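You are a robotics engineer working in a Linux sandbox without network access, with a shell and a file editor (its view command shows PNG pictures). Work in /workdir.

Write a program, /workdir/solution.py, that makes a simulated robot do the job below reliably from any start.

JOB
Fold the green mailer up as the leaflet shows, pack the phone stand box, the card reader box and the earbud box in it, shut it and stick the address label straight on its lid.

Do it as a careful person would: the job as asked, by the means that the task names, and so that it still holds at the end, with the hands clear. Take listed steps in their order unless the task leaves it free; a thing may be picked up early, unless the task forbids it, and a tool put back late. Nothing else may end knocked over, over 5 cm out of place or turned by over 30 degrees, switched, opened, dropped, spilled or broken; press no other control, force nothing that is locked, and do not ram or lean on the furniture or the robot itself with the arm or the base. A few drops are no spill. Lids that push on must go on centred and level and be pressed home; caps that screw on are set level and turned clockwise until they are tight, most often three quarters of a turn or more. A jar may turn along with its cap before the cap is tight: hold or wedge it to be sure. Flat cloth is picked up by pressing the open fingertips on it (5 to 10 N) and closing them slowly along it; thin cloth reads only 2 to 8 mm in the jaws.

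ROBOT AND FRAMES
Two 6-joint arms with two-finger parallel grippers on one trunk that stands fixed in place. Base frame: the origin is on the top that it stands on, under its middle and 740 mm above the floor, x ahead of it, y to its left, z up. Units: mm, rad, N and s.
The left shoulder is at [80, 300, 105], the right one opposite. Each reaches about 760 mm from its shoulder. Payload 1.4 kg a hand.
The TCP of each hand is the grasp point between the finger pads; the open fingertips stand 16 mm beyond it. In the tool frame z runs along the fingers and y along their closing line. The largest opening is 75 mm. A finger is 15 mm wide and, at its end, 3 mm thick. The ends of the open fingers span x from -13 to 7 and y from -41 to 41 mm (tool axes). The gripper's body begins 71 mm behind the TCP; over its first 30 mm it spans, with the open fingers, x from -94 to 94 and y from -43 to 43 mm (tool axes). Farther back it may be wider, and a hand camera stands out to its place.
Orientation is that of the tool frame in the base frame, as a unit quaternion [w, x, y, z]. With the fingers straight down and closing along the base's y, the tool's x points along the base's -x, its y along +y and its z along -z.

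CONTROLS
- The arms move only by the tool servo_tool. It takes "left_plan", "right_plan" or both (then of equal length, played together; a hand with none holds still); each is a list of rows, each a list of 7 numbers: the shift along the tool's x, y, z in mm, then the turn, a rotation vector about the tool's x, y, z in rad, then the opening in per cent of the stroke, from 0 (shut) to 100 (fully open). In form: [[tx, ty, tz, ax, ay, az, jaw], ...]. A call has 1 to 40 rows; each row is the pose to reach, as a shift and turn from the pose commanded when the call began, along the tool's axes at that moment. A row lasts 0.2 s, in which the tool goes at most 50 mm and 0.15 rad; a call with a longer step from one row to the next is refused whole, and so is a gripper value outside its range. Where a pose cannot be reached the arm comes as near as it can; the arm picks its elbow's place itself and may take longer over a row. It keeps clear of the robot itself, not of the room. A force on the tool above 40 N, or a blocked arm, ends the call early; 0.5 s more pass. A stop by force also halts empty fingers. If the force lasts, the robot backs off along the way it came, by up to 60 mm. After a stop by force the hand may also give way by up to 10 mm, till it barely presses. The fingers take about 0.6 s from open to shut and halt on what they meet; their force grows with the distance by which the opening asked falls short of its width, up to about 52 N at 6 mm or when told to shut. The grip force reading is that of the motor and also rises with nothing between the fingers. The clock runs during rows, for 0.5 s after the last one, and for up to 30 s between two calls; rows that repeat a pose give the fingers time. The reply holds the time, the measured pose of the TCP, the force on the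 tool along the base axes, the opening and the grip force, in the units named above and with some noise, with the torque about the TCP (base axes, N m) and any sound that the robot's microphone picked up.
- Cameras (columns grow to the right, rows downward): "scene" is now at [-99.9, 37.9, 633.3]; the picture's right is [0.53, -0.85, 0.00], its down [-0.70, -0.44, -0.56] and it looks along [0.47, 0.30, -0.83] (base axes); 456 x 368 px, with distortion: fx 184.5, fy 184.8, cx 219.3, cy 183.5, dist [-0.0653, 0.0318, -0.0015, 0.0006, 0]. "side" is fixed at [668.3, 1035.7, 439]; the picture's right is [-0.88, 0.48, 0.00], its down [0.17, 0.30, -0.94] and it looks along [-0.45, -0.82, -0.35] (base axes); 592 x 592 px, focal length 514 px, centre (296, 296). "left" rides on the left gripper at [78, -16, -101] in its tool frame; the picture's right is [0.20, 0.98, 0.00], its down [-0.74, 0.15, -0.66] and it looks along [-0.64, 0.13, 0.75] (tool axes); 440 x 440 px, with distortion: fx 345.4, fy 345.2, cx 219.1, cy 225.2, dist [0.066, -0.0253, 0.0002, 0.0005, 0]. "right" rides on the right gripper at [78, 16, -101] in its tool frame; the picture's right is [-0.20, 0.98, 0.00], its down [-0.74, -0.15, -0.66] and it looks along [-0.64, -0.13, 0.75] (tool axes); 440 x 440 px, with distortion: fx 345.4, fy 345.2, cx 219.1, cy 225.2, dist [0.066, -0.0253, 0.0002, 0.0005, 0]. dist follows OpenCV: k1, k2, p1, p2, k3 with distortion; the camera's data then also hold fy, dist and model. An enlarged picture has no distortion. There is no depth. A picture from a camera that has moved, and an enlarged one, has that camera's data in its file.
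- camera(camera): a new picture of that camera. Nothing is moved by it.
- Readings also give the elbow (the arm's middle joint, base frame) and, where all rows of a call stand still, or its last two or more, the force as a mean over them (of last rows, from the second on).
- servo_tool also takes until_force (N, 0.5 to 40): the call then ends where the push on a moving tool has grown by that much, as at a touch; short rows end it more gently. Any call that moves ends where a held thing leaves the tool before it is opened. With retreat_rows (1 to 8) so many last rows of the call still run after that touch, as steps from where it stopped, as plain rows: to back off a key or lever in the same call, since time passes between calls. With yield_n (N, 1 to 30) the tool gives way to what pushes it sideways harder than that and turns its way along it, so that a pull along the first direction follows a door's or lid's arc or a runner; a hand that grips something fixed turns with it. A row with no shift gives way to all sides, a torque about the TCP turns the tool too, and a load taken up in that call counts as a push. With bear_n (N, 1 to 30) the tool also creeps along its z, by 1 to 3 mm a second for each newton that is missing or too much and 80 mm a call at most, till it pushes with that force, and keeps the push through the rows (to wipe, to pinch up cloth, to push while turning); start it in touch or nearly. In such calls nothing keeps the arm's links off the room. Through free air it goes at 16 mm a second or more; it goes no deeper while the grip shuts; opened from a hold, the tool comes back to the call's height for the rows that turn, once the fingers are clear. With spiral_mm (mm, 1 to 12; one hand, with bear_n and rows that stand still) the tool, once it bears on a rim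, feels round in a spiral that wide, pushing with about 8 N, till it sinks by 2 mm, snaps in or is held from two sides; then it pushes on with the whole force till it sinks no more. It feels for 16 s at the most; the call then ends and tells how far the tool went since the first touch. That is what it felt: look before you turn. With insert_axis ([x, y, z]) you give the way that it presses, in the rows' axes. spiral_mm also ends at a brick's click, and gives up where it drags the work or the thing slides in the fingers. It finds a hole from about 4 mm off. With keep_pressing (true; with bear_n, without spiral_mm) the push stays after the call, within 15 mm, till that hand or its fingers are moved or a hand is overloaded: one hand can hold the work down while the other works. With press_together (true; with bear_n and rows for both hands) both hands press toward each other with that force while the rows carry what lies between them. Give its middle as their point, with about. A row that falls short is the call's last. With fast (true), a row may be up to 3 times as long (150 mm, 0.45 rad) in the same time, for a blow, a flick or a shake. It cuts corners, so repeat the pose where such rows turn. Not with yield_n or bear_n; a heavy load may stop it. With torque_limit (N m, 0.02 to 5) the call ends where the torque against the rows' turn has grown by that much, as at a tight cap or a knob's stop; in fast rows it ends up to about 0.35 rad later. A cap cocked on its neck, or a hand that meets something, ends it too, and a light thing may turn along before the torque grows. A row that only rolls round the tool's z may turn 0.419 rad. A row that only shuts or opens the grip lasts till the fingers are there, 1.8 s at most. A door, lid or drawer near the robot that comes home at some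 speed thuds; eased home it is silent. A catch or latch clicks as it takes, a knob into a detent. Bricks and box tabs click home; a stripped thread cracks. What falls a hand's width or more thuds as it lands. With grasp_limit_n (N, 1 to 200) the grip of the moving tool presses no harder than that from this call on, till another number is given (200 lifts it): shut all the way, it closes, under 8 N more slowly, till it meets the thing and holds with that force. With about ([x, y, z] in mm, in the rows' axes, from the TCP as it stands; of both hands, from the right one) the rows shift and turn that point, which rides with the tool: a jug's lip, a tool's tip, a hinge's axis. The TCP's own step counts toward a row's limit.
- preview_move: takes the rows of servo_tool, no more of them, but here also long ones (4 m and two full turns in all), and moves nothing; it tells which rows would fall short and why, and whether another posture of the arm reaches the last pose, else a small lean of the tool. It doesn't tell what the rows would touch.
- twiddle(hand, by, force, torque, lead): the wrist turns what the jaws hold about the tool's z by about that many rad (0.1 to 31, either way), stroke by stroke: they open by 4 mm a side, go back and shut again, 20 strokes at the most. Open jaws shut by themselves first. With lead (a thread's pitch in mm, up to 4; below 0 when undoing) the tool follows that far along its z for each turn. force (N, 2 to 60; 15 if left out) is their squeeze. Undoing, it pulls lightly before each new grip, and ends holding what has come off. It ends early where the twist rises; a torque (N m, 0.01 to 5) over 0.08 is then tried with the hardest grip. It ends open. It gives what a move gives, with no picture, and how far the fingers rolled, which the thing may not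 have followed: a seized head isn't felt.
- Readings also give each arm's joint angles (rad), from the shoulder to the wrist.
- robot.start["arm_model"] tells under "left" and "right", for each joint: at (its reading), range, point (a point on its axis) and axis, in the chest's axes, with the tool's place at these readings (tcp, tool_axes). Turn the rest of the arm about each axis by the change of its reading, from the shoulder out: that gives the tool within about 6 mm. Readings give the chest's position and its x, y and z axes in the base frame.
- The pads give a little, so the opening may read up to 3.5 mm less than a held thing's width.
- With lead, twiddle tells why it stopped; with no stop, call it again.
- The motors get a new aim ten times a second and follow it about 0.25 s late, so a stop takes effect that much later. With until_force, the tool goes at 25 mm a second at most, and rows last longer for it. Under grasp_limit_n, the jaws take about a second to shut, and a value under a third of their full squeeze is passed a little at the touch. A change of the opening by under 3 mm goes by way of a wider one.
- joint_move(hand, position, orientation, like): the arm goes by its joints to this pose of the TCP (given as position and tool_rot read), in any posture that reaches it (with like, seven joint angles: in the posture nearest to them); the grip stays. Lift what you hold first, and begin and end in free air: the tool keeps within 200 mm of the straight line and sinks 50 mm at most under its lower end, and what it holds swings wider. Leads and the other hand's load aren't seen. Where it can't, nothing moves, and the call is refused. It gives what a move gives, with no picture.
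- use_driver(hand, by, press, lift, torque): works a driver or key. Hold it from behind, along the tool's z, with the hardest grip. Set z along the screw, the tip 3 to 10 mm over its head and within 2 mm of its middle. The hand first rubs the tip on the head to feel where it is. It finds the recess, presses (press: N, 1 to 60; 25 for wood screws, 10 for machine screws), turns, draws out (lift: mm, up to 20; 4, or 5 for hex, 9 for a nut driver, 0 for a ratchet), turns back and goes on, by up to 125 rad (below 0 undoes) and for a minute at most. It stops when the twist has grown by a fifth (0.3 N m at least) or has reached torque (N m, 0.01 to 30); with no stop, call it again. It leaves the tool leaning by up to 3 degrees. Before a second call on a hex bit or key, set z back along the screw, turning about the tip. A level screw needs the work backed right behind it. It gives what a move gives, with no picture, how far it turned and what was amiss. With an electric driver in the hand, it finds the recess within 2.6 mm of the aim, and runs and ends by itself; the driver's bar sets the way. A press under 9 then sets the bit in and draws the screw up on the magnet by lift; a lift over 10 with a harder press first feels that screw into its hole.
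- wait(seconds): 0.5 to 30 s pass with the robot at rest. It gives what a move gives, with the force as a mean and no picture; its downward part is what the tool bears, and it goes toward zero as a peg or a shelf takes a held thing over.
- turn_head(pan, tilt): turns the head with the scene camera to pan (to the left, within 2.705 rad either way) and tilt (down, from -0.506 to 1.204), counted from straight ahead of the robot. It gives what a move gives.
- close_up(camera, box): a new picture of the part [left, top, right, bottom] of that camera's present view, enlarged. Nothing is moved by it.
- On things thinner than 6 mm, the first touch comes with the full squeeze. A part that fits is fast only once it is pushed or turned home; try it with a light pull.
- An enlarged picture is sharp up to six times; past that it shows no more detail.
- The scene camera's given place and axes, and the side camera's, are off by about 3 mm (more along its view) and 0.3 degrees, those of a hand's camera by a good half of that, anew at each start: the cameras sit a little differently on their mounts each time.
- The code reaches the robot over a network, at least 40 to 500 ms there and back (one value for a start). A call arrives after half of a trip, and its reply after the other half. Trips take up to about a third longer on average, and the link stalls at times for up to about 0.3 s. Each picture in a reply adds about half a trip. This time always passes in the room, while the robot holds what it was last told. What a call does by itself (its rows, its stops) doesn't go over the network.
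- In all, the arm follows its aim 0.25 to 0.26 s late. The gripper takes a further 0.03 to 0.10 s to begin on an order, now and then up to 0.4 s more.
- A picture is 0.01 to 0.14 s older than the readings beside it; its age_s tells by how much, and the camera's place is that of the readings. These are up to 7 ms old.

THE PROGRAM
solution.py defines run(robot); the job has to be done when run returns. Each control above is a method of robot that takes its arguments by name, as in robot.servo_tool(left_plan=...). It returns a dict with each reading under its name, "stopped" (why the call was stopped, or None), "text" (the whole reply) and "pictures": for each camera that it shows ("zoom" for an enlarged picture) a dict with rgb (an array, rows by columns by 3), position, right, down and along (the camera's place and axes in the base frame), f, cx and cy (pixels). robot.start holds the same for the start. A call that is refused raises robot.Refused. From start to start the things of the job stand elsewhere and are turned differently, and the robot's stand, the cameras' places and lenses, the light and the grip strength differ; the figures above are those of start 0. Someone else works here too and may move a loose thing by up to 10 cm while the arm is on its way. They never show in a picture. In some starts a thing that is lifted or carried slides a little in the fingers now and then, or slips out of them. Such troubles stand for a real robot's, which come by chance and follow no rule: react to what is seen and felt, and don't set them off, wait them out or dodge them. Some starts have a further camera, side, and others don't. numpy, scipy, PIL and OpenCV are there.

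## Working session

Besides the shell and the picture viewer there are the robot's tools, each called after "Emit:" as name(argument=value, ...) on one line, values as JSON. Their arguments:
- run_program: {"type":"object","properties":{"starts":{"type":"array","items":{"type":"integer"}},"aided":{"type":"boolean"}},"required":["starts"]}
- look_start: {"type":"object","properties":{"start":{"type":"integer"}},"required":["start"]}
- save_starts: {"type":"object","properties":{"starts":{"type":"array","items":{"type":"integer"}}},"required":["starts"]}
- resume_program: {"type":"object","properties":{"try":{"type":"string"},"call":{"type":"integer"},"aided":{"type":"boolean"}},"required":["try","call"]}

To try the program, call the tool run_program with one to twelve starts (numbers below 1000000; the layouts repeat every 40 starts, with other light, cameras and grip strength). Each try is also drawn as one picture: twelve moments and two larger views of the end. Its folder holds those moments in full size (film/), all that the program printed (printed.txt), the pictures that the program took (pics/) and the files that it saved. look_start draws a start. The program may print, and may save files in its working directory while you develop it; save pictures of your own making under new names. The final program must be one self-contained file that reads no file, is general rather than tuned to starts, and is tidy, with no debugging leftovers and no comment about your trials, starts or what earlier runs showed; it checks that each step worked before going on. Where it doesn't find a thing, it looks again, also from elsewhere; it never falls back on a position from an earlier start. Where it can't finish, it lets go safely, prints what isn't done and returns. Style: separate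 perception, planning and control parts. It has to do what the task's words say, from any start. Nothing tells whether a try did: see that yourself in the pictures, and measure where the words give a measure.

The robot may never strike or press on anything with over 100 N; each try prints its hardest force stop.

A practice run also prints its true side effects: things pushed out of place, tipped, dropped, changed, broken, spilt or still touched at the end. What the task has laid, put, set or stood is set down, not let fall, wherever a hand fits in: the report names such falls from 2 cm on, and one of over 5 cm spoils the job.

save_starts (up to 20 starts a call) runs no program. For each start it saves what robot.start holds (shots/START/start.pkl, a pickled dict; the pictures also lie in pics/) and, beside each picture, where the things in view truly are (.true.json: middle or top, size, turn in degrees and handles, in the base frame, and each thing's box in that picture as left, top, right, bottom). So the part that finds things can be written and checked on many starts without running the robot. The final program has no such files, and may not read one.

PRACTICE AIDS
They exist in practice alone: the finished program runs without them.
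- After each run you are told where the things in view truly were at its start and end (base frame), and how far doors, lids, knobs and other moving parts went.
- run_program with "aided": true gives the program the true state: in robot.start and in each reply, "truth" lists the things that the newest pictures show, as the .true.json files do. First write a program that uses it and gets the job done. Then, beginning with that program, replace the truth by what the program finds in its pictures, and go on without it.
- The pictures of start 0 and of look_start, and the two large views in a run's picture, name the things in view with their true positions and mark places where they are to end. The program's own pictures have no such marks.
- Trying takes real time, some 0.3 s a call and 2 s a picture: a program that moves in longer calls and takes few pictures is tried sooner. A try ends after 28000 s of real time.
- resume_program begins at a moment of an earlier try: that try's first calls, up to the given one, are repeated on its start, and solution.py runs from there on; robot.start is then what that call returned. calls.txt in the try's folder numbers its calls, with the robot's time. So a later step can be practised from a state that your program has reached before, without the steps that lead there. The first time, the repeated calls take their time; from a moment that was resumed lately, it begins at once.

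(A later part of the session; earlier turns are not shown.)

View /workdir/m.png

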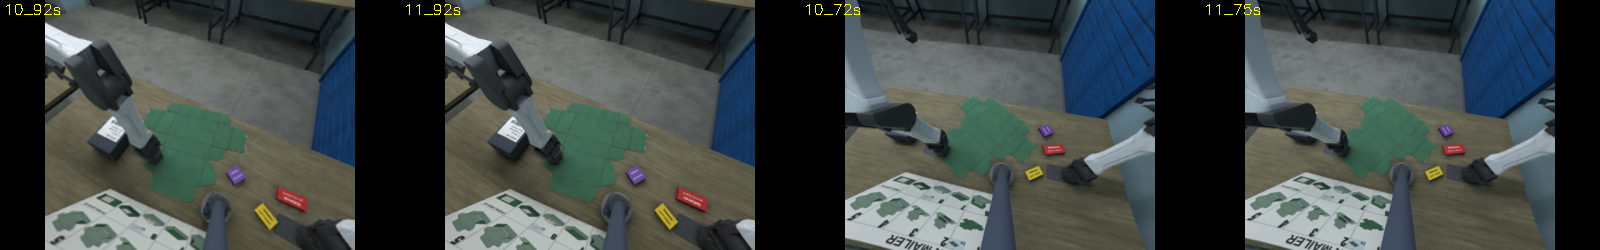

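```bash
cd /workdir; cat dev/p0_geom.py dev/p4_plan.py
```

```text
import copy

import cv2
import numpy as np
from scipy.spatial.transform import Rotation

HANDS = ("left", "right")
EX, EY, EZ = np.eye(3)


# ----------------------------------------------------------------------------
# Geometry
# ----------------------------------------------------------------------------

def unit(v):
    v = np.asarray(v, float)
    return v / np.linalg.norm(v)


def dot(a, b):
    return (a * b).sum(-1)


def rot(vector):
    """Rotation matrix of a rotation vector."""
    return cv2.Rodrigues(np.asarray(vector, float))[0]


def rotvec(R):
    return Rotation.from_matrix(R).as_rotvec()


def pose(R=np.eye(3), p=(0, 0, 0)):
    T = np.eye(4)
    T[:3, :3], T[:3, 3] = R, p
    return T


def inv(T):
    return pose(T[:3, :3].T, -T[:3, :3].T @ T[:3, 3])


def apply(T, points):
    return np.asarray(points, float) @ T[:3, :3].T + T[:3, 3]


def shift(v):
    return pose(p=v)


def turn_about(point, vector):
    """The motion that turns by a rotation vector about a point."""
    R = rot(vector)
    return pose(R, np.asarray(point, float) - R @ np.asarray(point, float))


def flat_pose(x, y, yaw, z=0.0):
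    return pose(rot(EZ * yaw), (x, y, z))


def yaw_of(T):
    return float(np.arctan2(T[1, 0], T[0, 0]))


def wrap(angle, period=2 * np.pi):
    return (angle + period / 2) % period - period / 2


def blend(A, B, t):
    return pose(A[:3, :3] @ rot(rotvec(A[:3, :3].T @ B[:3, :3]) * t), A[:3, 3] * (1 - t) + B[:3, 3] * t)


def gap(A, B):
    """Distance and angle between two poses."""
    return np.linalg.norm(A[:3, 3] - B[:3, 3]), np.linalg.norm(rotvec(A[:3, :3].T @ B[:3, :3]))


def axes(z, x=None, y=None):
    """Tool axes with the fingers along z and the tool's x or y as near as can be to the one given."""
    z = unit(z)
    if y is not None:
        x = unit(np.cross(y, z))
    y = unit(np.cross(z, x))
    return np.column_stack([np.cross(y, z), y, z])


def inside(polygon, xy):
    """Which of the points lie in the polygon."""
    a, b = polygon[:, None], np.roll(polygon, -1, 0)[:, None]
    x, y = xy[None, :, 0], xy[None, :, 1]
    spans = (a[..., 1] > y) != (b[..., 1] > y)
    rise = np.where(spans, b[..., 1] - a[..., 1], 1.0)
    return (spans & (x < a[..., 0] + (y - a[..., 1]) * (b[..., 0] - a[..., 0]) / rise)).sum(0) % 2 == 1


# ----------------------------------------------------------------------------
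# The mailer's die cut. Its frame: x towards the front wall, z up, origin under
# the floor's middle. Names end in + or - for the side of y they lie on.
# ----------------------------------------------------------------------------

CARD = 3.0
HALF_X, HALF_Y = 61.5, 103.0


class Panel:
    """A flat piece of the blank; the outline's closing edge is its crease."""

    def __init__(self, parent, pivot, axis, outline, creases=()):
        self.parent, self.axis = parent, np.array(axis, float)
        self.pivot = np.array([*pivot, CARD / 2])
        self.outline = np.array(outline, float)
        self.cuts = [(self.outline[i], self.outline[i + 1]) for i in range(len(outline) - 1) if i not in creases]


def die_cut():
    def both(half):
        return half + [(x, -y) for x, y in half[::-1]]

    def across(half):
        return half + [(-x, y) for x, y in half[::-1]]

    notch = [(126.5, 10), (122, 8.9), (118.5, 6), (116.5, 0), (118.5, -6), (122, -8.9), (126.5, -10)]
    corner = [(-285.5 - 22 * np.sin(a), 66 + 22 * np.cos(a)) for a in np.linspace(0, np.pi / 2, 5)]
    panels = {
        "floor": Panel(None, (0, 0), EZ, both([(-HALF_X, HALF_Y), (HALF_X, HALF_Y)]), creases=(0, 1, 2)),
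        "front": Panel("floor", (HALF_X, 0), -EY, [(HALF_X, 100), (126.5, 100)] + notch + [(126.5, -100), (HALF_X, -100)], (0, 9)),
        "back": Panel("floor", (-HALF_X, 0), EY, both([(-HALF_X, 100), (-128, 100)]), creases=(0, 1, 2)),
        "lid": Panel("back", (-128, 0), EY, both([(-128, 92.5), (-248.5, 92.5)]), creases=(0, 1, 2)),
        "tuck": Panel("lid", (-248.5, 0), EY, both([(-248.5, 88)] + corner)),
    }
    sides = {
        "front ear": ("front", 100, [(65.7, 100), (65.7, 155), (69, 158.5), (108, 158.5), (123, 133), (124, 100)], ()),
        "back ear": ("back", 100, [(-66, 100), (-66, 155), (-69.5, 158.5), (-110, 158.5), (-123.5, 134), (-125, 100)], ()),
        "outer": ("floor", HALF_Y, across([(63, HALF_Y), (63, 168)]), (1,)),
        "top": ("outer", 168, across([(60, 168), (60, 174.5)]), (0, 1, 2)),
        "inner": ("top", 174.5, across([(59.5, 174.5), (56.5, 240), (44, 240), (43, 243), (23, 243), (22, 240)]), (2, 3, 4, 6, 7, 8)),
        "wing": ("lid", 92.5, [(-131.5, 92.5), (-134, 104), (-143, 120), (-159, 136), (-181, 149), (-222.5, 149), (-241, 92.5)], ()),
    }
    for side, tag in ((1, "+"), (-1, "-")):
        for name, (parent, crease, outline, creases) in sides.items():
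            parent += tag if parent in sides else ""
            panels[name + tag] = Panel(parent, (0, side * crease), side * EX, [(x, side * y) for x, y in outline], creases)
    for x in (-32.5, 32.5):
        for y in (-97.5, 97.5):
            slot = np.array([(x - 13, y - 2.25), (x + 13, y - 2.25), (x + 13, y + 2.25), (x - 13, y + 2.25)])
            panels["floor"].cuts += [(slot[i], slot[i - 1]) for i in range(4)]
            SLOTS.append(slot)
    return panels


SLOTS = []
PANELS = die_cut()


def panel_poses(place, angles):
    """Each panel's pose, for the floor's pose and the creases' angles in degrees."""
    poses = {}
    for name, panel in PANELS.items():
        poses[name] = place if panel.parent is None else poses[panel.parent]
        if angles.get(name):
            poses[name] = poses[name] @ turn_about(panel.pivot, panel.axis * np.radians(angles[name]))
    return poses


# ----------------------------------------------------------------------------
# Planning, part 1: what is in the way. Things are prisms, the robot is balls.
# ----------------------------------------------------------------------------

FAR = 25.0  # clearances are not told apart beyond this


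class Solid:
    """A convex outline drawn out along the z of a pose."""

    def __init__(self, T, outline, low, high):
        self.pose, self.outline, self.low, self.high = T, np.asarray(outline, float), low, high
        self.back = inv(T).astype(np.float32)
        self.extents = (self.outline @ FAN).max(0).astype(np.float32)
        self.middle = apply(T, [*self.outline.mean(0), (low + high) / 2])
        self.radius = np.hypot(np.linalg.norm(self.outline - self.outline.mean(0), axis=1).max(), (high - low) / 2)

    @property
    def corners(self):
        return apply(self.pose, [(*xy, z) for xy in self.outline for z in (self.low, self.high)])

    def clearance(self, centres, radii):
        """Which balls come near, and how near."""
        rise = np.abs(centres @ self.back[2, :3] + (self.back[2, 3] - (self.low + self.high) / 2)) - (self.high - self.low) / 2
        near = np.flatnonzero(rise - radii < FAR)
        rise = rise[near]
        aside = ((centres[near] @ self.back[:2, :3].T + self.back[:2, 3]) @ FAN - self.extents).max(1)
        return near, np.where((rise > 0) & (aside > 0), np.hypot(rise, aside), np.maximum(rise, aside)) - radii[near]


def rectangle(length, width):
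    return np.array([(1, 1), (-1, 1), (-1, -1), (1, -1)]) * [length / 2, width / 2]


class Box(Solid):
    """A box of a length, width and height that stands on the plane of its pose."""

    def __init__(self, T, size):
        super().__init__(T, rectangle(*size[:2]), 0, size[2])
        self.size = size


def card_solids(place, angles):
    return {name: Solid(T, PANELS[name].outline, 0, CARD) for name, T in panel_poses(place, angles).items()}


def card_balls(place, angles):
    """Rows of centre and radius that cover the mailer roughly."""
    solids = card_solids(place, angles).values()
    return np.array([(*(solid.middle + (corner - solid.middle) * t), 22) for solid in solids for corner in solid.corners[::2] for t in (0.3, 0.9)])


def hand_balls():
    """Rows of x, y, z in the tool frame with the jaws shut, radius, and the side of the finger that carries the ball."""
    balls = []
    for side in (1, -1):
        corners = finger_points(0, side).reshape(len(FINGER), 4, 3)
        for z in (TIP, 8, 0, -8, -16, -24, -33, -42, -51):
            section = np.array([[np.interp(-z, -FINGER[:, 0], corners[:, i, k]) for k in range(3)] for i in range(4)])
            points = section if z > -10 else [*section, section[[0, 2]].mean(0), section[[1, 3]].mean(0)]
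            balls += [(*p, 0, side) for p in points]
        balls += [(x, side * 13, -58, 14, side) for x in (-82, -57, -31, -5)]
    balls += [(x, y, -68, 14, 0) for x in (-85, -57, -31, -5) for y in (-31, 0, 31)]
    balls += [(-44, 0, z, 34, 0) for z in (-100, -130, -160)] + [(-82, 0, -88, 22, 0)]
    return np.array(balls, float)


HAND = hand_balls()
ARM_RADII = np.array([20, 7, 7, 7, 7, 35, 35, 32, 36, 34, 34, 34, 34, 38, 46, 38, 38, 38, 40])
TIP_RANGE = np.r_[TIP - HAND[:, 2], np.full(len(ARM_RADII), 120.0)]
# Balls are blown up the more, the farther they are from the fingertips, for the doubt in their place.
RADII = (np.r_[HAND[:, 3], ARM_RADII] + np.clip(TIP_RANGE / 25, 0, 4)).astype(np.float32)
IS_TIP = TIP_RANGE < 10
IS_FINGER = np.r_[HAND[:, 4] != 0, np.zeros(len(ARM_RADII), bool)] & (TIP_RANGE < 62)
COARSE = np.flatnonzero((RADII > 6) | (TIP_RANGE == 0) | (TIP_RANGE == 24) | (TIP_RANGE == 49))
POLE = np.array([(0, 0, 20, 48), (0, 0, 65, 38)] + [(-155 * t, 0, 100 + 430 * t, 24) for t in np.linspace(0, 1, 16)]
                + [(-160, 0, 570, 25), (-150, 0, 630, 75)], float)


def arm_balls(kin, q, opening):
    """Centres of the balls of hand and arm, for true joint angles."""
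    T, places, turns = kin.chain(q)
    local = HAND[:, :3] + np.outer(HAND[:, 4], EY) * opening / 2
    camera = np.array([84, -17 * kin.side, -108])
    local = np.vstack([local, camera, np.linspace((56, -13 * kin.side, -109), (2, -5 * kin.side, -110), 4)])
    hand = local @ np.swapaxes(T[..., :3, :3], -1, -2) + T[..., None, :3, 3]
    shoulder, elbow, wrist, centre = (places[..., i, :] for i in range(1, 5))
    under = -kin.side * turns[..., 4, :]
    fore = (wrist - elbow) / np.hypot(kin.FORE, kin.CRANK)
    crank = elbow + 58 * np.cross(fore, turns[..., 2, :]) + 25 * fore
    links = [centre - 55 * under, centre - 85 * under, (wrist + centre) / 2 - 35 * under, wrist]
    links += [wrist + (crank - wrist) * t for t in (0.2, 0.4, 0.6, 0.8, 1.0)] + [elbow]
    links += [elbow + (shoulder - elbow) * t for t in (0.25, 0.5, 0.75, 1.0)]
    return np.concatenate([hand, np.stack(links, -2)], -2).astype(np.float32)


def coarse(centres):
    """Rows of centre and radius that stand for an arm, in one pose or many, as an obstacle."""
    centres = centres[..., COARSE, :]
    return np.c_[centres.reshape(-1, 3), np.broadcast_to(np.maximum(RADII[COARSE], 10), centres.shape[:-1]).ravel()]


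def clearance(centres, solids, balls=(), touch=(), grip=()):
    """The least clearance of each of some arm poses from the table, solids and balls.

    The fingertips may touch what is named in `touch`, the whole fingers what is named in `grip`."""
    count = len(centres)
    flat, radii = centres.reshape(-1, 3), np.tile(RADII, count)
    least = np.minimum(flat[:, 2] - radii, FAR)
    if "table" in touch:
        least[np.tile(IS_TIP, count)] = FAR
    low, high = flat.min(0) - 60, flat.max(0) + 60
    for name, solid in solids.items():
        if np.linalg.norm(np.clip(solid.middle, low, high) - solid.middle) < solid.radius:
            near, free = solid.clearance(flat, radii)
            if name in touch or name in grip:
                free[(IS_FINGER if name in grip else IS_TIP)[near % len(RADII)]] = FAR
            least[near] = np.minimum(least[near], free)
    least = least.reshape(count, -1).min(1)
    balls = np.vstack([POLE, *balls]).astype(np.float32)
    balls = balls[np.linalg.norm(np.clip(balls[:, :3], low, high) - balls[:, :3], axis=1) < balls[:, 3]]
    some = np.flatnonzero(least > -FAR)
    if len(balls) and len(some):
        mine = centres[some][:, COARSE].reshape(-1, 3)
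        square = (mine ** 2).sum(1)[:, None] + (balls[:, :3] ** 2).sum(1) - 2 * mine @ balls[:, :3].T
        free = (np.sqrt(np.maximum(square, 0)) - balls[:, 3]).min(1).reshape(len(some), -1) - np.maximum(RADII[COARSE], 10)
        least[some] = np.minimum(least[some], free.min(1))
    return least


def load_clearance(T, load, solids, balls=()):
    """The least clearance of some points of the tool frame, in each of some tool poses."""
    points = (load @ np.swapaxes(T[:, :3, :3], 1, 2) + T[:, None, :3, 3]).reshape(-1, 3).astype(np.float32)
    balls = np.vstack([POLE, *balls])
    least = np.minimum(points[:, 2], (np.linalg.norm(points[:, None] - balls[:, :3], axis=2) - balls[:, 3]).min(1))
    for solid in solids.values():
        near, free = solid.clearance(points, np.zeros(len(points)))
        least[near] = np.minimum(least[near], free)
    return np.minimum(least.reshape(len(T), -1).min(1), FAR)


def own_clearance(kin, centres):
    """How far each hand pose keeps from its own arm's foot plate and upper arm."""
    mine = COARSE[COARSE < len(HAND) + 7]
    plate = np.float32([(kin.base[0] + 5, kin.base[1] + y, 20) for y in np.linspace(-130, 130, 7)])
    column = np.concatenate([centres[:, -4:], np.broadcast_to(plate, (len(centres), *plate.shape))], 1)
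    distance = np.linalg.norm(centres[:, mine, None] - column[:, None], axis=-1) - np.float32([42, 42, 42, 62] + [44] * len(plate))
    return (distance.min(2) - RADII[mine]).min(1)


# ----------------------------------------------------------------------------
# Planning, part 2: choosing tool poses and ways through free air
# ----------------------------------------------------------------------------

def tool_axes(bearing, dip, roll=0.0):
    """Tool axes for fingers that point along a bearing and dip under the level, all in degrees.

    With no roll the camera is uppermost and the jaws close levelly; at 90 they close in the upright plane."""
    a, b, c = (np.radians(v)[..., None] for v in np.broadcast_arrays(*map(np.float64, (bearing, dip, roll))))
    ahead = np.cos(a) * EX + np.sin(a) * EY
    z, up = np.cos(b) * ahead - np.sin(b) * EZ, np.sin(b) * ahead + np.cos(b) * EZ
    x = np.cos(c) * up + np.sin(c) * np.cross(z, up)
    return np.stack([x, np.cross(z, x), z], -1).reshape(-1, 3, 3)


def grid(*values):
    return [v.ravel() for v in np.meshgrid(*values, indexing="ij")]


def all_axes(dips):
    """Tool axes spread evenly over all bearings and rolls."""
    bearings = [np.linspace(0, 360, max(1, int(26 * np.cos(np.radians(dip)))), endpoint=False) for dip in dips]
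    return np.vstack([tool_axes(*grid(b, dip, np.arange(0, 360, 18))) for b, dip in zip(bearings, dips)])


ANY_AXES = all_axes((90, 77, 64, 51, 38, 25, 12))


def poses_at(axes_, point, spot):
    """The tool poses with these axes that put a spot of the tool at a point."""
    T = np.zeros((len(axes_), 4, 4))
    T[:, :3, :3], T[:, 3, 3] = axes_, 1
    T[:, :3, 3] = point - (axes_ @ np.asarray(spot, float)[..., None])[..., 0]
    return T


def tip_corners(opening, side):
    """Corners of one fingertip, or with side 0 of both."""
    return np.vstack([finger_points(opening, s)[0] for s in ((side,) if side else (1, -1))])


def touching(axes_, point, push, opening=0.0, side=0):
    """The tool poses in which a fingertip, pushing along a direction, just meets a face at a point."""
    corners = tip_corners(opening, side)
    lead = ((push @ axes_) @ (corners - corners.mean(0)).T).max(1)
    return poses_at(axes_, point - lead[:, None] * push, corners.mean(0))


class Station:
    """One stop of a move: the tool poses to choose from, in the mailer's frame, and what holds there."""

    def __init__(self, poses, opening, angles, touch=(), grip=(), push=None, spot=(0, 0, TIP), bias=0.0, tag=None, keep=False, press=0.0):
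        self.poses, self.opening, self.angles = poses, opening, angles
        self.touch, self.grip, self.push, self.spot, self.tag = touch, grip, push, np.array(spot, float), tag
        self.bias = np.broadcast_to(bias, len(poses))
        self.keep = keep  # the choice made at the station before holds here too
        self.place = None  # where the mailer lies by then, if it is moved
        self.press = press  # how hard the fingertips are pressed down
        self.swing = 1.2  # how far a joint may turn on the way here
        self.pose = None

    def like(self, poses, **changes):
        other = Station(poses, self.opening, self.angles, self.touch, self.grip, None, self.spot, keep=True)
        other.__dict__.update(changes)
        return other


class Room:
    """The arms' models, the mailer's place and the other things, as a plan sees them."""

    def __init__(self, kins, place, things):
        self.kins, self.place, self.things = kins, place, things
        self.table = np.float32(rectangle(2000, 2000))
        self.caution = 6.0  # how much more room the hands leave their own arms

    def solids(self, angles, place=None):
        return {**self.things, **card_solids(self.place if place is None else place, angles)}

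    def at(self, place):
        """The same room with the mailer lying elsewhere."""
        room = copy.copy(self)
        room.place = place
        return room

    def without(self, *names):
        room = copy.copy(self)
        room.things = {name: thing for name, thing in self.things.items() if name not in names}
        return room

    def inland(self, point):
        """How far a point lies within the table's edge."""
        return cv2.pointPolygonTest(self.table, (float(point[0]), float(point[1])), True)

    def card_clearance(self, place, angles):
        """How far the mailer keeps from tipping off the table and from the other things, and its raised parts from the robot."""
        fixed = np.vstack([POLE, [(*kin.base[:2], z, r) for kin in self.kins.values() for z, r in ((45, 50), (105, 68))]])
        loose = [np.linspace(thing.corners, np.roll(thing.corners, 2, 0), 5).reshape(-1, 3) for thing in self.things.values()]
        loose = np.vstack([np.zeros((0, 3)), *loose, *[np.maximum(points * [1, 1, 0.5], points * [1, 1, 0]) for points in loose]])
        least = min(self.inland(apply(place, (-20, 0, 0))) - 40, FAR)
        for solid in card_solids(place, angles).values():
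            balls = np.vstack([np.c_[loose, np.zeros(len(loose))], fixed[:len(fixed) * (solid.corners[:, 2].max() > 12)]])
            least = solid.clearance(balls[:, :3], balls[:, 3])[1].min(initial=least)
        return least

    def place_at(self, station):
        return self.place if station.place is None else station.place

    def rate(self, hand, station, which, balls=()):
        """The cost of some of a station's poses, endless where they cannot be taken, and their joint angles."""
        kin, T = self.kins[hand], self.place_at(station) @ station.poses[which]
        q, slack = kin.solve(T)[0], kin.slack(T)
        cost = np.full(len(T), np.inf)
        ok = np.flatnonzero((slack > 0.04) & (np.abs(q[:, 4] - np.pi / 2) < 1.35) & np.isfinite(station.bias[which]))
        if len(ok):
            centres = arm_balls(kin, q[ok], station.opening)
            free = clearance(centres, self.solids(station.angles, station.place), balls, station.touch, station.grip)
            if station.press:
                centres = arm_balls(kin, q[ok] + kin.yielding(q[ok], -station.press * EZ, station.spot), station.opening)
            free = np.minimum(free, own_clearance(kin, centres) - self.caution)
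            cost[ok] = np.where(free > 0, 3 * np.exp(-np.maximum(free, 0) / 5), np.inf) + 2 * np.exp(-slack[ok] / 0.08) + station.bias[which][ok]
        return cost, q

    def chain(self, hand, stations, balls=(), turn=0.42):
        """Picks one pose at each station so that the tool turns little between them. Returns the cost."""
        trail, which, total, q = [], None, None, None
        for before, station in zip([None] + stations, stations):
            if before is None:
                which, origin = np.arange(len(station.poses)), None
                total, q = self.rate(hand, station, which, balls)
            elif station.keep:
                cost, q_now = self.rate(hand, station, which, balls)
                origin, total, q = np.arange(len(which)), total + np.where(np.abs(q_now - q).max(1) < station.swing, cost, np.inf), q_now
            else:
                a, b = before.poses[which, :3, :3].reshape(-1, 9), station.poses[:, :3, :3].reshape(-1, 9)
                apart = np.sqrt(np.maximum(3 - a @ b.T, 0))
                which = np.flatnonzero(apart.min(0) < turn)
                cost, q_now = self.rate(hand, station, which, balls)
                which, cost, q_now = (v[np.isfinite(cost)] for v in (which, cost, q_now))
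                apart = apart[:, which]
                jump = np.abs(q[:, None, 3:] - q_now[None, :, 3:]).max(2)
                ways = np.where((apart < turn) & (jump < 0.8), total[:, None] + 6 * apart ** 2 + 2 * jump ** 2, np.inf)
                origin, total, q = ways.argmin(0), ways.min(0) + cost, q_now
            best = np.argsort(total)[:250]
            best = best[np.isfinite(total[best])]
            if not len(best):
                self.stuck, self.trail = len(trail), trail
                return np.inf
            which, total, q = which[best], total[best], q[best]
            trail.append((which, None if origin is None else origin[best]))
        at = 0
        for station, (which, origin) in zip(stations[::-1], trail[::-1]):
            station.pose = station.poses[which[at]]
            at = None if origin is None else origin[at]
        return total[0] / len(stations)

    def sweep(self, hand, stations):
        """The balls that an arm passes through at its chosen poses."""
        kin = self.kins[hand]
        return np.vstack([coarse(arm_balls(kin, kin.solve(self.place_at(s) @ s.pose)[0], s.opening)) for s in stations])


def route(kin, start, goal, openings, solids, balls, rng, load=None):
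    """True joint angles and jaw openings to pass through from start to goal in free air, or None.

    A tree of free ways grows from either end till the two meet. The load is points of what the hand carries, in the tool frame."""
    swings, ends = np.array([450, 450, 400, 300, 220, 130]), np.array([start, goal])

    def free(q, opening):
        centres = arm_balls(kin, q, opening)
        least = np.minimum(clearance(centres, solids, balls), own_clearance(kin, centres))
        return least if load is None else np.minimum(least, load_clearance(kin.forward(q), load, solids, balls))

    def advance(a, b, jaws):
        """The free part of the straight way between two postures, and whether that is all of it."""
        q = np.linspace(a, b, 2 + int(np.abs(a - b) @ swings / 22))
        wanted = np.minimum((at_ends - 1.5 + np.abs(q[:, None] - ends) @ swings / 30).min(1), 13)
        for first in range(0, len(q), 20):
            part = slice(first, first + 20)
            blocked = np.any([free(q[part], jaw) < wanted[part] for jaw in set(jaws)], 0)
            if blocked.any():
                return q[:first + blocked.argmax()], False
        return q, True

    def aim(end, count):
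        """A posture to grow towards: at first one that is drawn back or raised, later any."""
        q = trees[end][rng.integers(len(trees[end])) * (count > 5)][0]
        if count < 6 or rng.random() < 0.4:
            T = kin.forward(q)
            way = (60 * EZ - 30 * T[:3, 2], -70 * T[:3, 2], 150 * EZ)[count // 2] if count < 6 else rng.normal(40 * EZ, 70)
            q = kin.solve(shift(way) @ T)[0]
        else:
            q = q + (ends[1 - end] - q) * rng.random() + rng.normal((0, -0.25, 0, 0, 0, 0), (0.5, 0.4, 0.5, 0.6, 0.6, 0.7))
        return np.clip(q, np.maximum(kin.low + 0.06, [-9, -9, -9, -9, 0.22, -9]), np.minimum(kin.high - 0.06, [9, 9, 9, 9, 2.92, 9]))

    def nearest(tree, q):
        return tree[np.argmin([np.linalg.norm((node[0] - q) * swings) for node in tree])]

    def branch(node):
        return [node] + branch(node[2]) if node else []

    at_ends = np.array([free(ends[[end]], openings[end])[0] for end in (0, 1)])
    trees = [[(ends[end], openings[end], None)] for end in (0, 1)]
    way = [trees[0][0], trees[1][0]] if advance(start, goal, openings)[1] else None
    for count in range(700 * (way is None)):
        end = count % 2
        target = aim(end, count)
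        parent = nearest(trees[end], target)
        q, whole = advance(parent[0], target, [openings[end]])
        if whole or len(q) > 4:
            trees[end].append((q[-1 if whole else -2], openings[end], parent))
            pair = [trees[end][-1], nearest(trees[1 - end], trees[end][-1][0])]
            q, whole = advance(pair[1][0], pair[0][0], openings)
            if whole:
                way = branch(pair[end])[::-1] + branch(pair[1 - end])
                break
            if len(q) > 4:
                trees[1 - end].append((q[-2], openings[1 - end], pair[1]))
    stops, at = [], 0
    while way and at < len(way) - 1:
        at = next(i for i in range(len(way) - 1, at, -1) if i == at + 1 or advance(way[at][0], way[i][0], (way[at][1], way[i][1]))[1])
        stops.append(way[at][:2])
    return stops or None
```

```bash
cd /workdir; cat dev/p5_moves.py
```

```text
# ----------------------------------------------------------------------------
# Planning, part 3: the folds as stations in the mailer's frame
# ----------------------------------------------------------------------------

SIDES = {"+": 1, "-": -1}
OVERFOLD = 151.0
PRESS = 25.0  # N with which the card is held on the table
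BITE = 17.0  # how far from a free edge a panel is pushed
# Flaps that are first lifted by a pinch: their length, and the places along the crease where an edge can be had.
FLAPS = {"front": (65.0, (-75, -50, -25, 25, 50, 75)), "inner+": (65.5, (0,)), "inner-": (65.5, (0,))}


def rest_after(angle):
    """Where a crease comes to rest after it has been bent to an angle for a moment."""
    return 5 + max(angle - 17, 0) / 1.8


def outward(name):
    """The way from a flat panel's crease to its free edge."""
    return np.cross(EZ, PANELS[name].axis)


def bearing_of(v):
    return np.degrees(np.arctan2(v[1], v[0]))


def face(name, angles, flat):
    """Where a flat place on a panel's outer face lies at these angles, and the way into the card there."""
    T = panel_poses(np.eye(4), angles)[name]
    return apply(T, (flat[0], flat[1], 0)), T[:3, 2]


def moved(poses, by):
    """The poses shifted by a vector, or each by its own."""
    poses = poses.copy()
    poses[:, :3, 3] += by
    return poses


def wall_at(angles, wall, angle):
    """The angles with a wall folded. Far over, the floor's corners bend its ears back."""
    back = -np.interp(angle, (118, 128, 149, 158), (0, 22, 45, 71))
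    return {**angles, wall: angle, **{f"{wall} ear{tag}": min(back, angles.get(f"{wall} ear{tag}", 0)) for tag in SIDES}}


def side_at(angles, tag, outer, roll):
    """The angles with an outer wall raised and its inner wall rolled over by so much in all."""
    ears = {ear: max(angles.get(ear, 0), outer) for ear in ("front ear" + tag, "back ear" + tag)}
    return {**angles, **ears, "outer" + tag: outer, "top" + tag: roll / 2, "inner" + tag: roll / 2}


def poke(name, angles, flat, short=0.0, axes_=ANY_AXES, by_edge=False, **more):
    """A station at which the shut fingertips push on a panel's outer face, or stand short of it.

    By a free edge, fingers that would not get under the panel push on that edge with their flank."""
    point, push = face(name, angles, flat)
    poses, fits = touching(axes_, point, push), axes_[:, :, 2] @ push > (-0.5 if push[2] > 0.4 else -0.2)
    if by_edge:
        edge, tip = face(name, angles, flat + BITE * outward(name)[:2])[0], tip_corners(0, 0)
        along, hinge = unit(edge - point), unit(np.cross(edge - point, push))
        flank = tip + (np.vstack([finger_points(0, side)[1] for side in (1, -1)]) - tip) * np.clip(edge[2] - 4, 6, BITE) / 21
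        ahead = np.einsum("nij,ni->nj", axes_, np.cross(axes_[:, :, 2], hinge))
        low, high = (corners[(ahead @ corners.T).argmax(1)] for corners in (tip, flank))
        ridge = np.einsum("nij,nj->ni", axes_, low - high)
        slope = np.degrees(np.arctan2(-ridge @ push, -ridge @ along))
        on_edge = poses_at(axes_, edge, high)
        on_edge[:, :3, 3] += np.outer((point - on_edge[:, :3] @ [1, 0, TIP - 8, 1]) @ hinge, hinge)
        poses = np.where((slope > 0)[:, None, None], on_edge, poses)
        fits = (slope < 80) & (slope > -130) & (np.abs(axes_[:, :, 2] @ hinge) < 0.8)
        more.setdefault("grip", (name,))
        push = unit(push - along * max(push[2] - 0.3, 0) * 1.6)
    away = unit(push * [1, 1, 0]) if push[2] > 0 and by_edge else push
    return Station(moved(poses, -short * away), 0.0, angles, touch=(name,), push=None if short else push,
                   spot=(1, 0, TIP), bias=np.where(fits, 0.0, np.inf), **more)


def pinch(name, angles, along, most):
    """Lifts a flat flap: one fingertip presses the card down by the crease, the other takes the edge round."""
    panel, u, length = PANELS[name], outward(name), FLAPS[name][0]
    opening, inner = length + 9.5, panel.pivot * [1, 1, 0] + along * panel.axis - 4.5 * u
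    lean, flip = grid(np.radians(np.arange(-24, 25, 8)), (1, -1))
    upright = np.array([rot(u * a) @ axes(-EZ, y=u * f) for a, f in zip(lean, flip)])
    flaps = (name, panel.parent, "outer+", "outer-")

    def at(roll, height, width, **more):
        turned = rot(panel.axis * np.radians(roll)) @ upright
        spots = np.c_[np.where(lean * flip > 0, -4, 6) * (lean != 0) + (lean == 0), -flip * width / 2, np.full(len(flip), TIP)]
        shape = {**angles, name: max(angles.get(name, 0), roll + 3)}
        return Station(poses_at(turned, inner + height * EZ, spots), width, shape, touch=("table", *flaps), grip=(name,), **more)

    return [at(0, 60, opening, bias=12 * lean ** 2 + (55 - most) / 4, tag="above"), at(0, 14, opening, keep=True, tag="near"),
            at(-6, 8, opening, keep=True), at(0, CARD, opening, keep=True, tag="down", press=PRESS)] + \
        [at(roll, CARD, length + 4, keep=True, tag="lift", press=PRESS) for roll in np.linspace(0, most, 6)[1:]]


def by_wall(angles, states):
    """Takes the front wall between the fingers and leads the mailer through some states, each a tag, a place and angles."""
    along, lean, flip = grid(np.arange(-75, 76, 25), np.radians(np.arange(-48, 49, 12)), (1, -1))
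    turned = np.array([rot(EX * a) @ axes(-EZ, y=EX * f) for a, f in zip(lean, flip)])
    poses = poses_at(turned, np.c_[np.full(len(lean), HALF_X), along, np.full(len(lean), 28)], (0, 0, TIP))
    held = Station(poses, CARD, {**angles, "front": 90}, grip=("front", "front ear+", "front ear-"))

    def astride(shape, **more):
        wide = np.clip(24 + 66 * np.cos(np.radians(shape["front"])), 30, FULL)
        at = moved(poses, (wide / 2 - 9 - 6 * (shape["front"] > 75)) * EX - 6 * (shape["front"] < 60) * EZ)
        return held.like(at, opening=wide, angles=shape, tag="astride", **more), held.like(moved(at, 55 * EZ), opening=wide, angles=shape, tag="above", **more)

    stations = [*astride(angles)[::-1], held.like(poses, tag="grip")]
    stations[0].keep, stations[0].bias = False, 3 * lean ** 2 + np.abs(along) / 100
    for tag, place, shape in states:
        T = turn_about(PANELS["front"].pivot, PANELS["front"].axis * np.radians(shape["front"] - 90))
        stations.append(held.like(T @ poses, place=place, angles=shape, tag=tag, touch=("table",)))
    return stations + list(astride({**shape, "front": 90 if states[0][0] == "over" else max(angles["front"], 45)}, place=place))


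def slide_by_wall(angles, start, goal):
    distance, turn = gap(start, goal)
    count = 1 + int(max(distance / 50, turn / 0.2))
    return by_wall(angles, [("slide", blend(start, goal, (i + 1) / count), {**angles, "front": 90}) for i in range(count)])


def bend_front(angles, place, most):
    states = [("over", place, wall_at(angles, "front", a)) for a in np.linspace(90, most, 5)[1:]]
    return by_wall(angles, states + [("upright", place, {**angles, "front": 90, "front ear+": -18, "front ear-": -18})])


def crease_back(angles, place, most):
    """Tips the floor up round the back crease, and sets it down again with the back wall at the angle it has kept."""
    def tipped(tag, angle, back):
        T = place @ turn_about(PANELS["back"].pivot, -PANELS["back"].axis * np.radians(angle))
        return tag, T, {**angles, "back": back, "front": 90 - min(angle / 4, 12)}

    rest = rest_after(most)
    return by_wall(angles, [tipped("up", a, a) for a in np.linspace(0, most, 7)[1:]] + [tipped("down", a, rest) for a in np.linspace(rest, 0, 4)])


def push_by_edge(name, along, shapes):
    """Pushes a lifted flap through some shapes."""
    flat = (PANELS[name].pivot + along * PANELS[name].axis + (FLAPS[name][0] - BITE) * outward(name))[:2]
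    near = poke(name, shapes[0], flat, short=12, by_edge=True, grip=(), tag="near")
    return drawn_back(near, 40) + [poke(name, shape, flat, by_edge=True) for shape in shapes]


def curl_side(angles, tag):
    first = np.array([angles.get("outer" + tag, 0), angles.get("top" + tag, 0) + angles.get("inner" + tag, 0)])
    shapes = [side_at(angles, tag, *each) for each in np.linspace(first, (82, max(90, first[1] + 45)), 9)]
    return push_by_edge("inner" + tag, 0, [angles] + shapes[1:])


def drawn_back(station, by):
    """A station and, before it, the same tool poses drawn back along the fingers."""
    first = station.like(moved(station.poses, -by * station.poses[:, :3, 2]), bias=station.bias, keep=False, tag="above")
    return [first, station.like(station.poses, tag=station.tag)]


def fold_back(angles, along, reach):
    """Folds the creased back wall far over by pushing on the lid just beyond its crease; the lid leads a little."""
    contact, first, name = (-reach, along), angles["back"], "lid" if reach > 128 else "back"
    stations = drawn_back(poke(name, angles, contact, short=8, tag="near"), 50)
    for a in np.linspace(first, OVERFOLD, 2 + int((OVERFOLD - first) / 12)):
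        lead = min(0.22 * min(a - first, 9 + 0.46 * a), 2.1 * (OVERFOLD - a))
        stations.append(poke(name, {**wall_at(angles, "back", a), "lid": lead * (name == "lid")}, contact))
    return stations


def fold_ear(angles, name, goal=140.0):
    flat = (93.5 * (1 if "front" in name else -1), 142 * SIDES[name[-1]])
    first = angles.get(name, 0)
    stations = [poke(name, angles, flat, short=14, tag="near")]
    return stations + [poke(name, {**angles, name: a}, flat) for a in np.linspace(first, goal, 2 + int((goal - first) / 22))]


def roll_side(angles, tag, side):
    """One fingertip rolls the inner wall over and down while the other comes to back the outer wall."""
    name, s = "inner" + tag, SIDES[tag]
    lean, x = grid(np.radians(np.arange(-32, 33, 8)), (-14, 0, 14))
    walls = (name, "top" + tag, "outer" + tag, "front ear" + tag, "back ear" + tag)
    first = angles.get("outer" + tag, 0), angles.get("top" + tag, 0) + angles.get(name, 0)

    def at(outer, roll, tilt, short=0.0, **more):
        shape = side_at(angles, tag, outer, roll)
        tilt = np.radians(tilt)
        across = s * np.cos(tilt) * EY - np.sin(tilt) * EZ
        point, push = face(name, shape, (0, s * 222))
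        back, back_push = face("outer" + tag, shape, (0, s * 150))
        opening = min(FULL, (back - point) @ back_push / (across @ back_push) + np.interp(roll, (60, 125, 180), (14, 3, 0)))
        turned = np.array([rot(across * s * a) @ axes(np.cross(across, s * EX), y=-side * across) for a in lean])
        corners = finger_points(opening, side)[0]
        poses = touching(turned, point - short * push, push, opening, side)
        return Station(moved(poses, np.outer(x, EX)), opening, shape, touch=walls, grip=walls if roll > 115 else (),
                       push=None if short else push, spot=corners.mean(0), **more)

    stations = [at(*first, 55, short=16, bias=4 * lean ** 2 + np.abs(x) / 14, tag="near")]
    for share, tilt in ((0, 55), (0.33, 48), (0.67, 40), (1, 32)):
        stations.append(at(first[0] + (88 - first[0]) * share, first[1] + (100 - first[1]) * share, tilt, keep=True))
    stations += [at(90, roll, tilt, keep=True) for roll, tilt in ((118, 22), (135, 14), (150, 8), (165, 3))]
    stations.append(at(90, 180, 0, keep=True, tag="squeeze"))
    last = stations[-1]
    return stations + [last.like(last.poses, opening=26.0, tag="open"), last.like(moved(last.poses, 24 * EZ + 12 * EX), opening=26.0, tag="off")]


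def transfer(angles, size, source, targets, height):
    """Takes a box across its width from one pose to one of some others, all in the mailer's frame."""
    turn, lean, target = grid(np.arange(4) if size[0] < 60 else (0, 2), np.radians(np.arange(-45, 46, 15)), np.arange(len(targets)))
    grips = poses_at(np.array([rot(EZ * t * np.pi / 2) @ rot(EY * a) @ axes(-EZ, y=EY) for t, a in zip(turn, lean)]),
                     np.outer(4 + 6 * np.abs(lean), EZ), (1, 0, TIP))
    taken, put = source @ grips, np.array(targets)[target] @ grips
    wide, snug = min(size[1] + 22, FULL), size[1] + 9
    return [Station(moved(taken, 45 * EZ), wide, angles, bias=5 * lean ** 2 + target * 0.02, tag="above")] + [
        Station(poses, opening, angles, touch=("table",), keep=True, tag=tag) for poses, opening, tag in (
            (taken, wide, "take"), (moved(taken, height * EZ), size[1], "lifted"), (moved(put, height * EZ), size[1], "over"),
            (moved(put, 30 * EZ), size[1], "near"), (put, snug, "put"), (moved(put, 35 * EZ), snug, "off"))]


HOLD_AXES = all_axes((90, 77, 64, 51, 40))[::2]


def hold_down(room, places, during):
    """Presses the card down with the shut fingers at one of some places, the first being liked best, during another hand's stations."""
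    places = [xy for xy in places if room.inland(apply(room.place, (*xy, 0))) > 8]
    if not places:
        return None
    poses = np.vstack([touching(HOLD_AXES, np.array([x, y, CARD]), -EZ) for x, y in places])
    bias = 3 * (1 + poses[:, 2, 2]) + np.repeat(np.arange(len(places)), len(HOLD_AXES)) * 0.5
    x, y = places[0]
    under = "back" if x < -HALF_X else "floor" if abs(y) < HALF_Y else "outer+" if y > 0 else "outer-"
    picked = sorted({0, *np.linspace(len(during) // 2, len(during) - 1, 4).astype(int)})
    stations = []
    for each in (during[i] for i in picked[::-1]):
        stations.append(Station(panel_poses(np.eye(4), each.angles)[under] @ poses, 0.0, each.angles, touch=(under, "table"), bias=0.0 if stations else bias, keep=bool(stations), tag="down", press=PRESS))
        stations[-1].place = each.place
    return stations + [stations[-1].like(moved(poses, 14 * EZ), tag="near")]


def places(*each):
    return [flat_pose(x, y, np.radians(yaw)) for x, y, yaw in each]


# Places for the mailer at which the arms' joints allow the moves of a stage.
FLAT_PLACES = places((345, 35, -25), (345, -35, 25), (355, 20, -20), (355, -25, 20), (320, 20, -20), (310, 0, 0), (355, 80, -20))
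BACK_PLACES = places((345, 10, 0), (360, 20, 0), (335, 0, -15), (335, 0, 15), (360, 20, -20), (360, -25, 20), (375, 0, 0))
SIDE_PLACES = {"-": places((310, -10, 175), (310, 0, 150), (350, -80, 180), (310, -60, 150)),
               "+": places((310, 0, -150), (310, -60, -150), (350, -80, 180), (310, 60, -150))}


class Plan:
    """Which hand works along which stations, and where the other holds the mailer."""

    def __init__(self, cost, hand, stations, holder=None):
        self.cost, self.hand, self.stations, self.holder = cost, hand, stations, holder


def other(hand):
    return HANDS[1 - HANDS.index(hand)]


def side_of(room, hand):
    """On which side of the mailer a hand works when the arms do not cross."""
    return np.sign(room.kins[hand].side * room.place[1, 1])


def plan_move(room, variants, holds=None):
    """The best of some variants of a move, each a list of stations, with either hand; None if there is none.

    holds(stations) gives the stations of the hand that keeps the mailer still meanwhile."""
    found = []
    for hand in HANDS:
        for stations in variants(side_of(room, hand)):
            cost = room.chain(hand, stations)
            if np.isfinite(cost):
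                found.append(Plan(cost, hand, stations))
    best = None
    for plan in sorted(found, key=lambda p: p.cost)[:5]:
        if best is not None and plan.cost > best.cost - 0.5:
            break
        if holds is not None:
            plan.holder = holds(plan.stations, side_of(room, plan.hand))
            plan.cost += 0.5 * room.chain(other(plan.hand), plan.holder, [room.sweep(plan.hand, plan.stations)]) if plan.holder else np.inf
        if plan.cost < (np.inf if best is None else best.cost):
            best = plan
    return best


def work_side(stations):
    """On which side of the mailer's middle line a move ends."""
    return 1 if apply(stations[-1].pose, (0, 0, TIP))[1] > 0 else -1


def plan_pinch(room, angles, name):
    for most in (55, 46, 38, 30):
        plan = plan_move(room, lambda side: [pinch(name, angles, along, most) for along in FLAPS[name][1]])
        if plan:
            return plan
    return None


def plan_fold_back(room, angles):
    """The lid sweeps over the floor, so the other hand holds the flat side wall next to the push."""
    def holds(stations, side):
        return hold_down(room, [(x, -side * y) for y in (120, 140, 160) for x in (10, 30, -15)], stations)
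    return plan_move(room, lambda side: [fold_back(angles, -side * along, reach) for along in (78, 45) for reach in (115, 146)], holds)


def plan_bend_front(room, angles):
    for most in (153, 149, 145):
        plan = plan_move(room, lambda side: [bend_front(angles, room.place, most)])
        if plan:
            return plan
    return None


def plan_crease_back(room, angles):
    def holds(stations, side):
        s = -work_side(stations)
        return hold_down(room, [(x, y * s) for x in (-82, -90) for y in (50, 80)], [each for each in stations if each.tag in ("grip", "up")])

    if min(room.card_clearance(room.place, {**angles, "back": a}) for a in (4, 10, 20, 35, 55)) < 2:
        return None
    for most in (104, 96, 88):
        plan = plan_move(room, lambda side: [crease_back(angles, room.place, most)], holds)
        if plan:
            return plan
    return None


def plan_ear(room, angles, name):
    s = SIDES[name[-1]]
    return plan_move(room, lambda side: [fold_ear(angles, name)],
                     lambda stations, side: hold_down(room, [(0, 0), (0, -30 * s), (20, -30 * s), (0, -60 * s), (20, -60 * s)], stations))


def plan_side(room, angles, tag, variants):
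    """The other hand holds the floor, or the far side wall while that lies flat."""
    s = SIDES[tag]
    far = angles.get("outer" + ("-" if tag == "+" else "+"), 0)
    places = [(x, -y * s) for y in ((125, 150) if far < 10 else (20, 45, 70)) for x in (0, 25)]
    return plan_move(room, variants, lambda stations, side: hold_down(room, places, stations))


def plan_curl(room, angles, tag):
    return plan_side(room, angles, tag, lambda side: [curl_side(angles, tag)])


def plan_roll(room, angles, tag):
    return plan_side(room, angles, tag, lambda side: [roll_side(angles, tag, finger) for finger in (1, -1)])


def plan_slide(room, angles, goal):
    """Plans to move the mailer as far towards a place as one grip allows."""
    least = min(room.card_clearance(room.place, angles), 2)
    for share in (1, 0.75, 0.5, 0.3):
        end = blend(room.place, goal, share)
        if all(room.card_clearance(blend(room.place, end, t), angles) >= least for t in np.linspace(0.1, 1, 10)):
            plan = plan_move(room, lambda side: [slide_by_wall(angles, room.place, end)])
            if plan:
                return plan
    return None


def plan_transfer(room, angles, name, targets, height=40.0):
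    """Plans to put a box down at one of some poses in the base frame."""
    box, back = room.things[name], inv(room.place)

    def variants(side):
        stations = transfer(angles, box.size, back @ box.pose, [back @ T for T in targets], height)
        stations[3].swing = np.inf
        return [stations]
    return plan_move(room.without(name), variants)


def lookouts(room, angles, hand, mount, aims, distances, rng, balls=(), count=400):
    """True joint angles, well clear of everything, at which a hand's camera looks down at one of some points."""
    turned = ANY_AXES[rng.integers(len(ANY_AXES), size=5 * count)]
    sight = unit(mount[:3, :3] @ [0, -0.25, 1])
    turned = turned[(turned @ sight)[:, 2] < -0.6][:count]
    spots = mount[:3, 3] + rng.uniform(*distances, (len(turned), 1)) * sight
    T = poses_at(turned, np.asarray(aims)[rng.integers(len(aims), size=len(turned))], spots)
    kin = room.kins[hand]
    q = kin.solve(T)[0]
    q = q[(kin.slack(T) > 0.1) & (np.abs(q[:, 4] - np.pi / 2) < 1.1) & (T[:, 2, 3] > 110)]
    if not len(q):
        return q
    centres = arm_balls(kin, q, FULL)
    return q[np.minimum(clearance(centres, room.solids(angles), balls), own_clearance(kin, centres)) >= FAR - 1]


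def blank_points(place, angles):
    return np.vstack([apply(T, np.c_[PANELS[name].outline, np.zeros(len(PANELS[name].outline))]) for name, T in panel_poses(place, angles).items()])


def distance_to_blank(xy, places):
    """How far some points lie from the flat blank at the nearest of some places."""
    points = np.c_[xy, np.zeros(len(xy))]
    return np.min([((apply(inv(place), points)[:, :2] @ FAN) - extents).max(1) for place in places for extents in CardShape.extents.values()], 0)


def parking(room, ground, name, places):
    """Poses on bare table where a box is out of the way of a blank at some places."""
    box, xy = room.things[name], np.column_stack(grid(np.arange(75, 700, 25), np.arange(-750, 751, 25)))
    away = distance_to_blank(xy, places) - box.radius
    free = np.min([np.linalg.norm(xy - thing.middle[:2], axis=1) - thing.radius for thing in room.things.values() if thing is not box], 0, initial=1e3)
    reach = np.min([np.abs(np.linalg.norm(xy - kin.base[:2], axis=1) - 300) for kin in room.kins.values()], 0)
    cost = np.linalg.norm(xy - box.middle[:2], axis=1) / 400 + 4 * np.exp(-away / 35) + (reach / 130) ** 4
    cost[(ground.room_at(xy) < box.radius + 5) | (free < box.radius + 25) | (away < 20)] = np.inf
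    return [flat_pose(*xy[i], yaw) for i in np.argsort(cost)[:30:3] if np.isfinite(cost[i]) for yaw in np.arange(4) * np.pi / 4]
```

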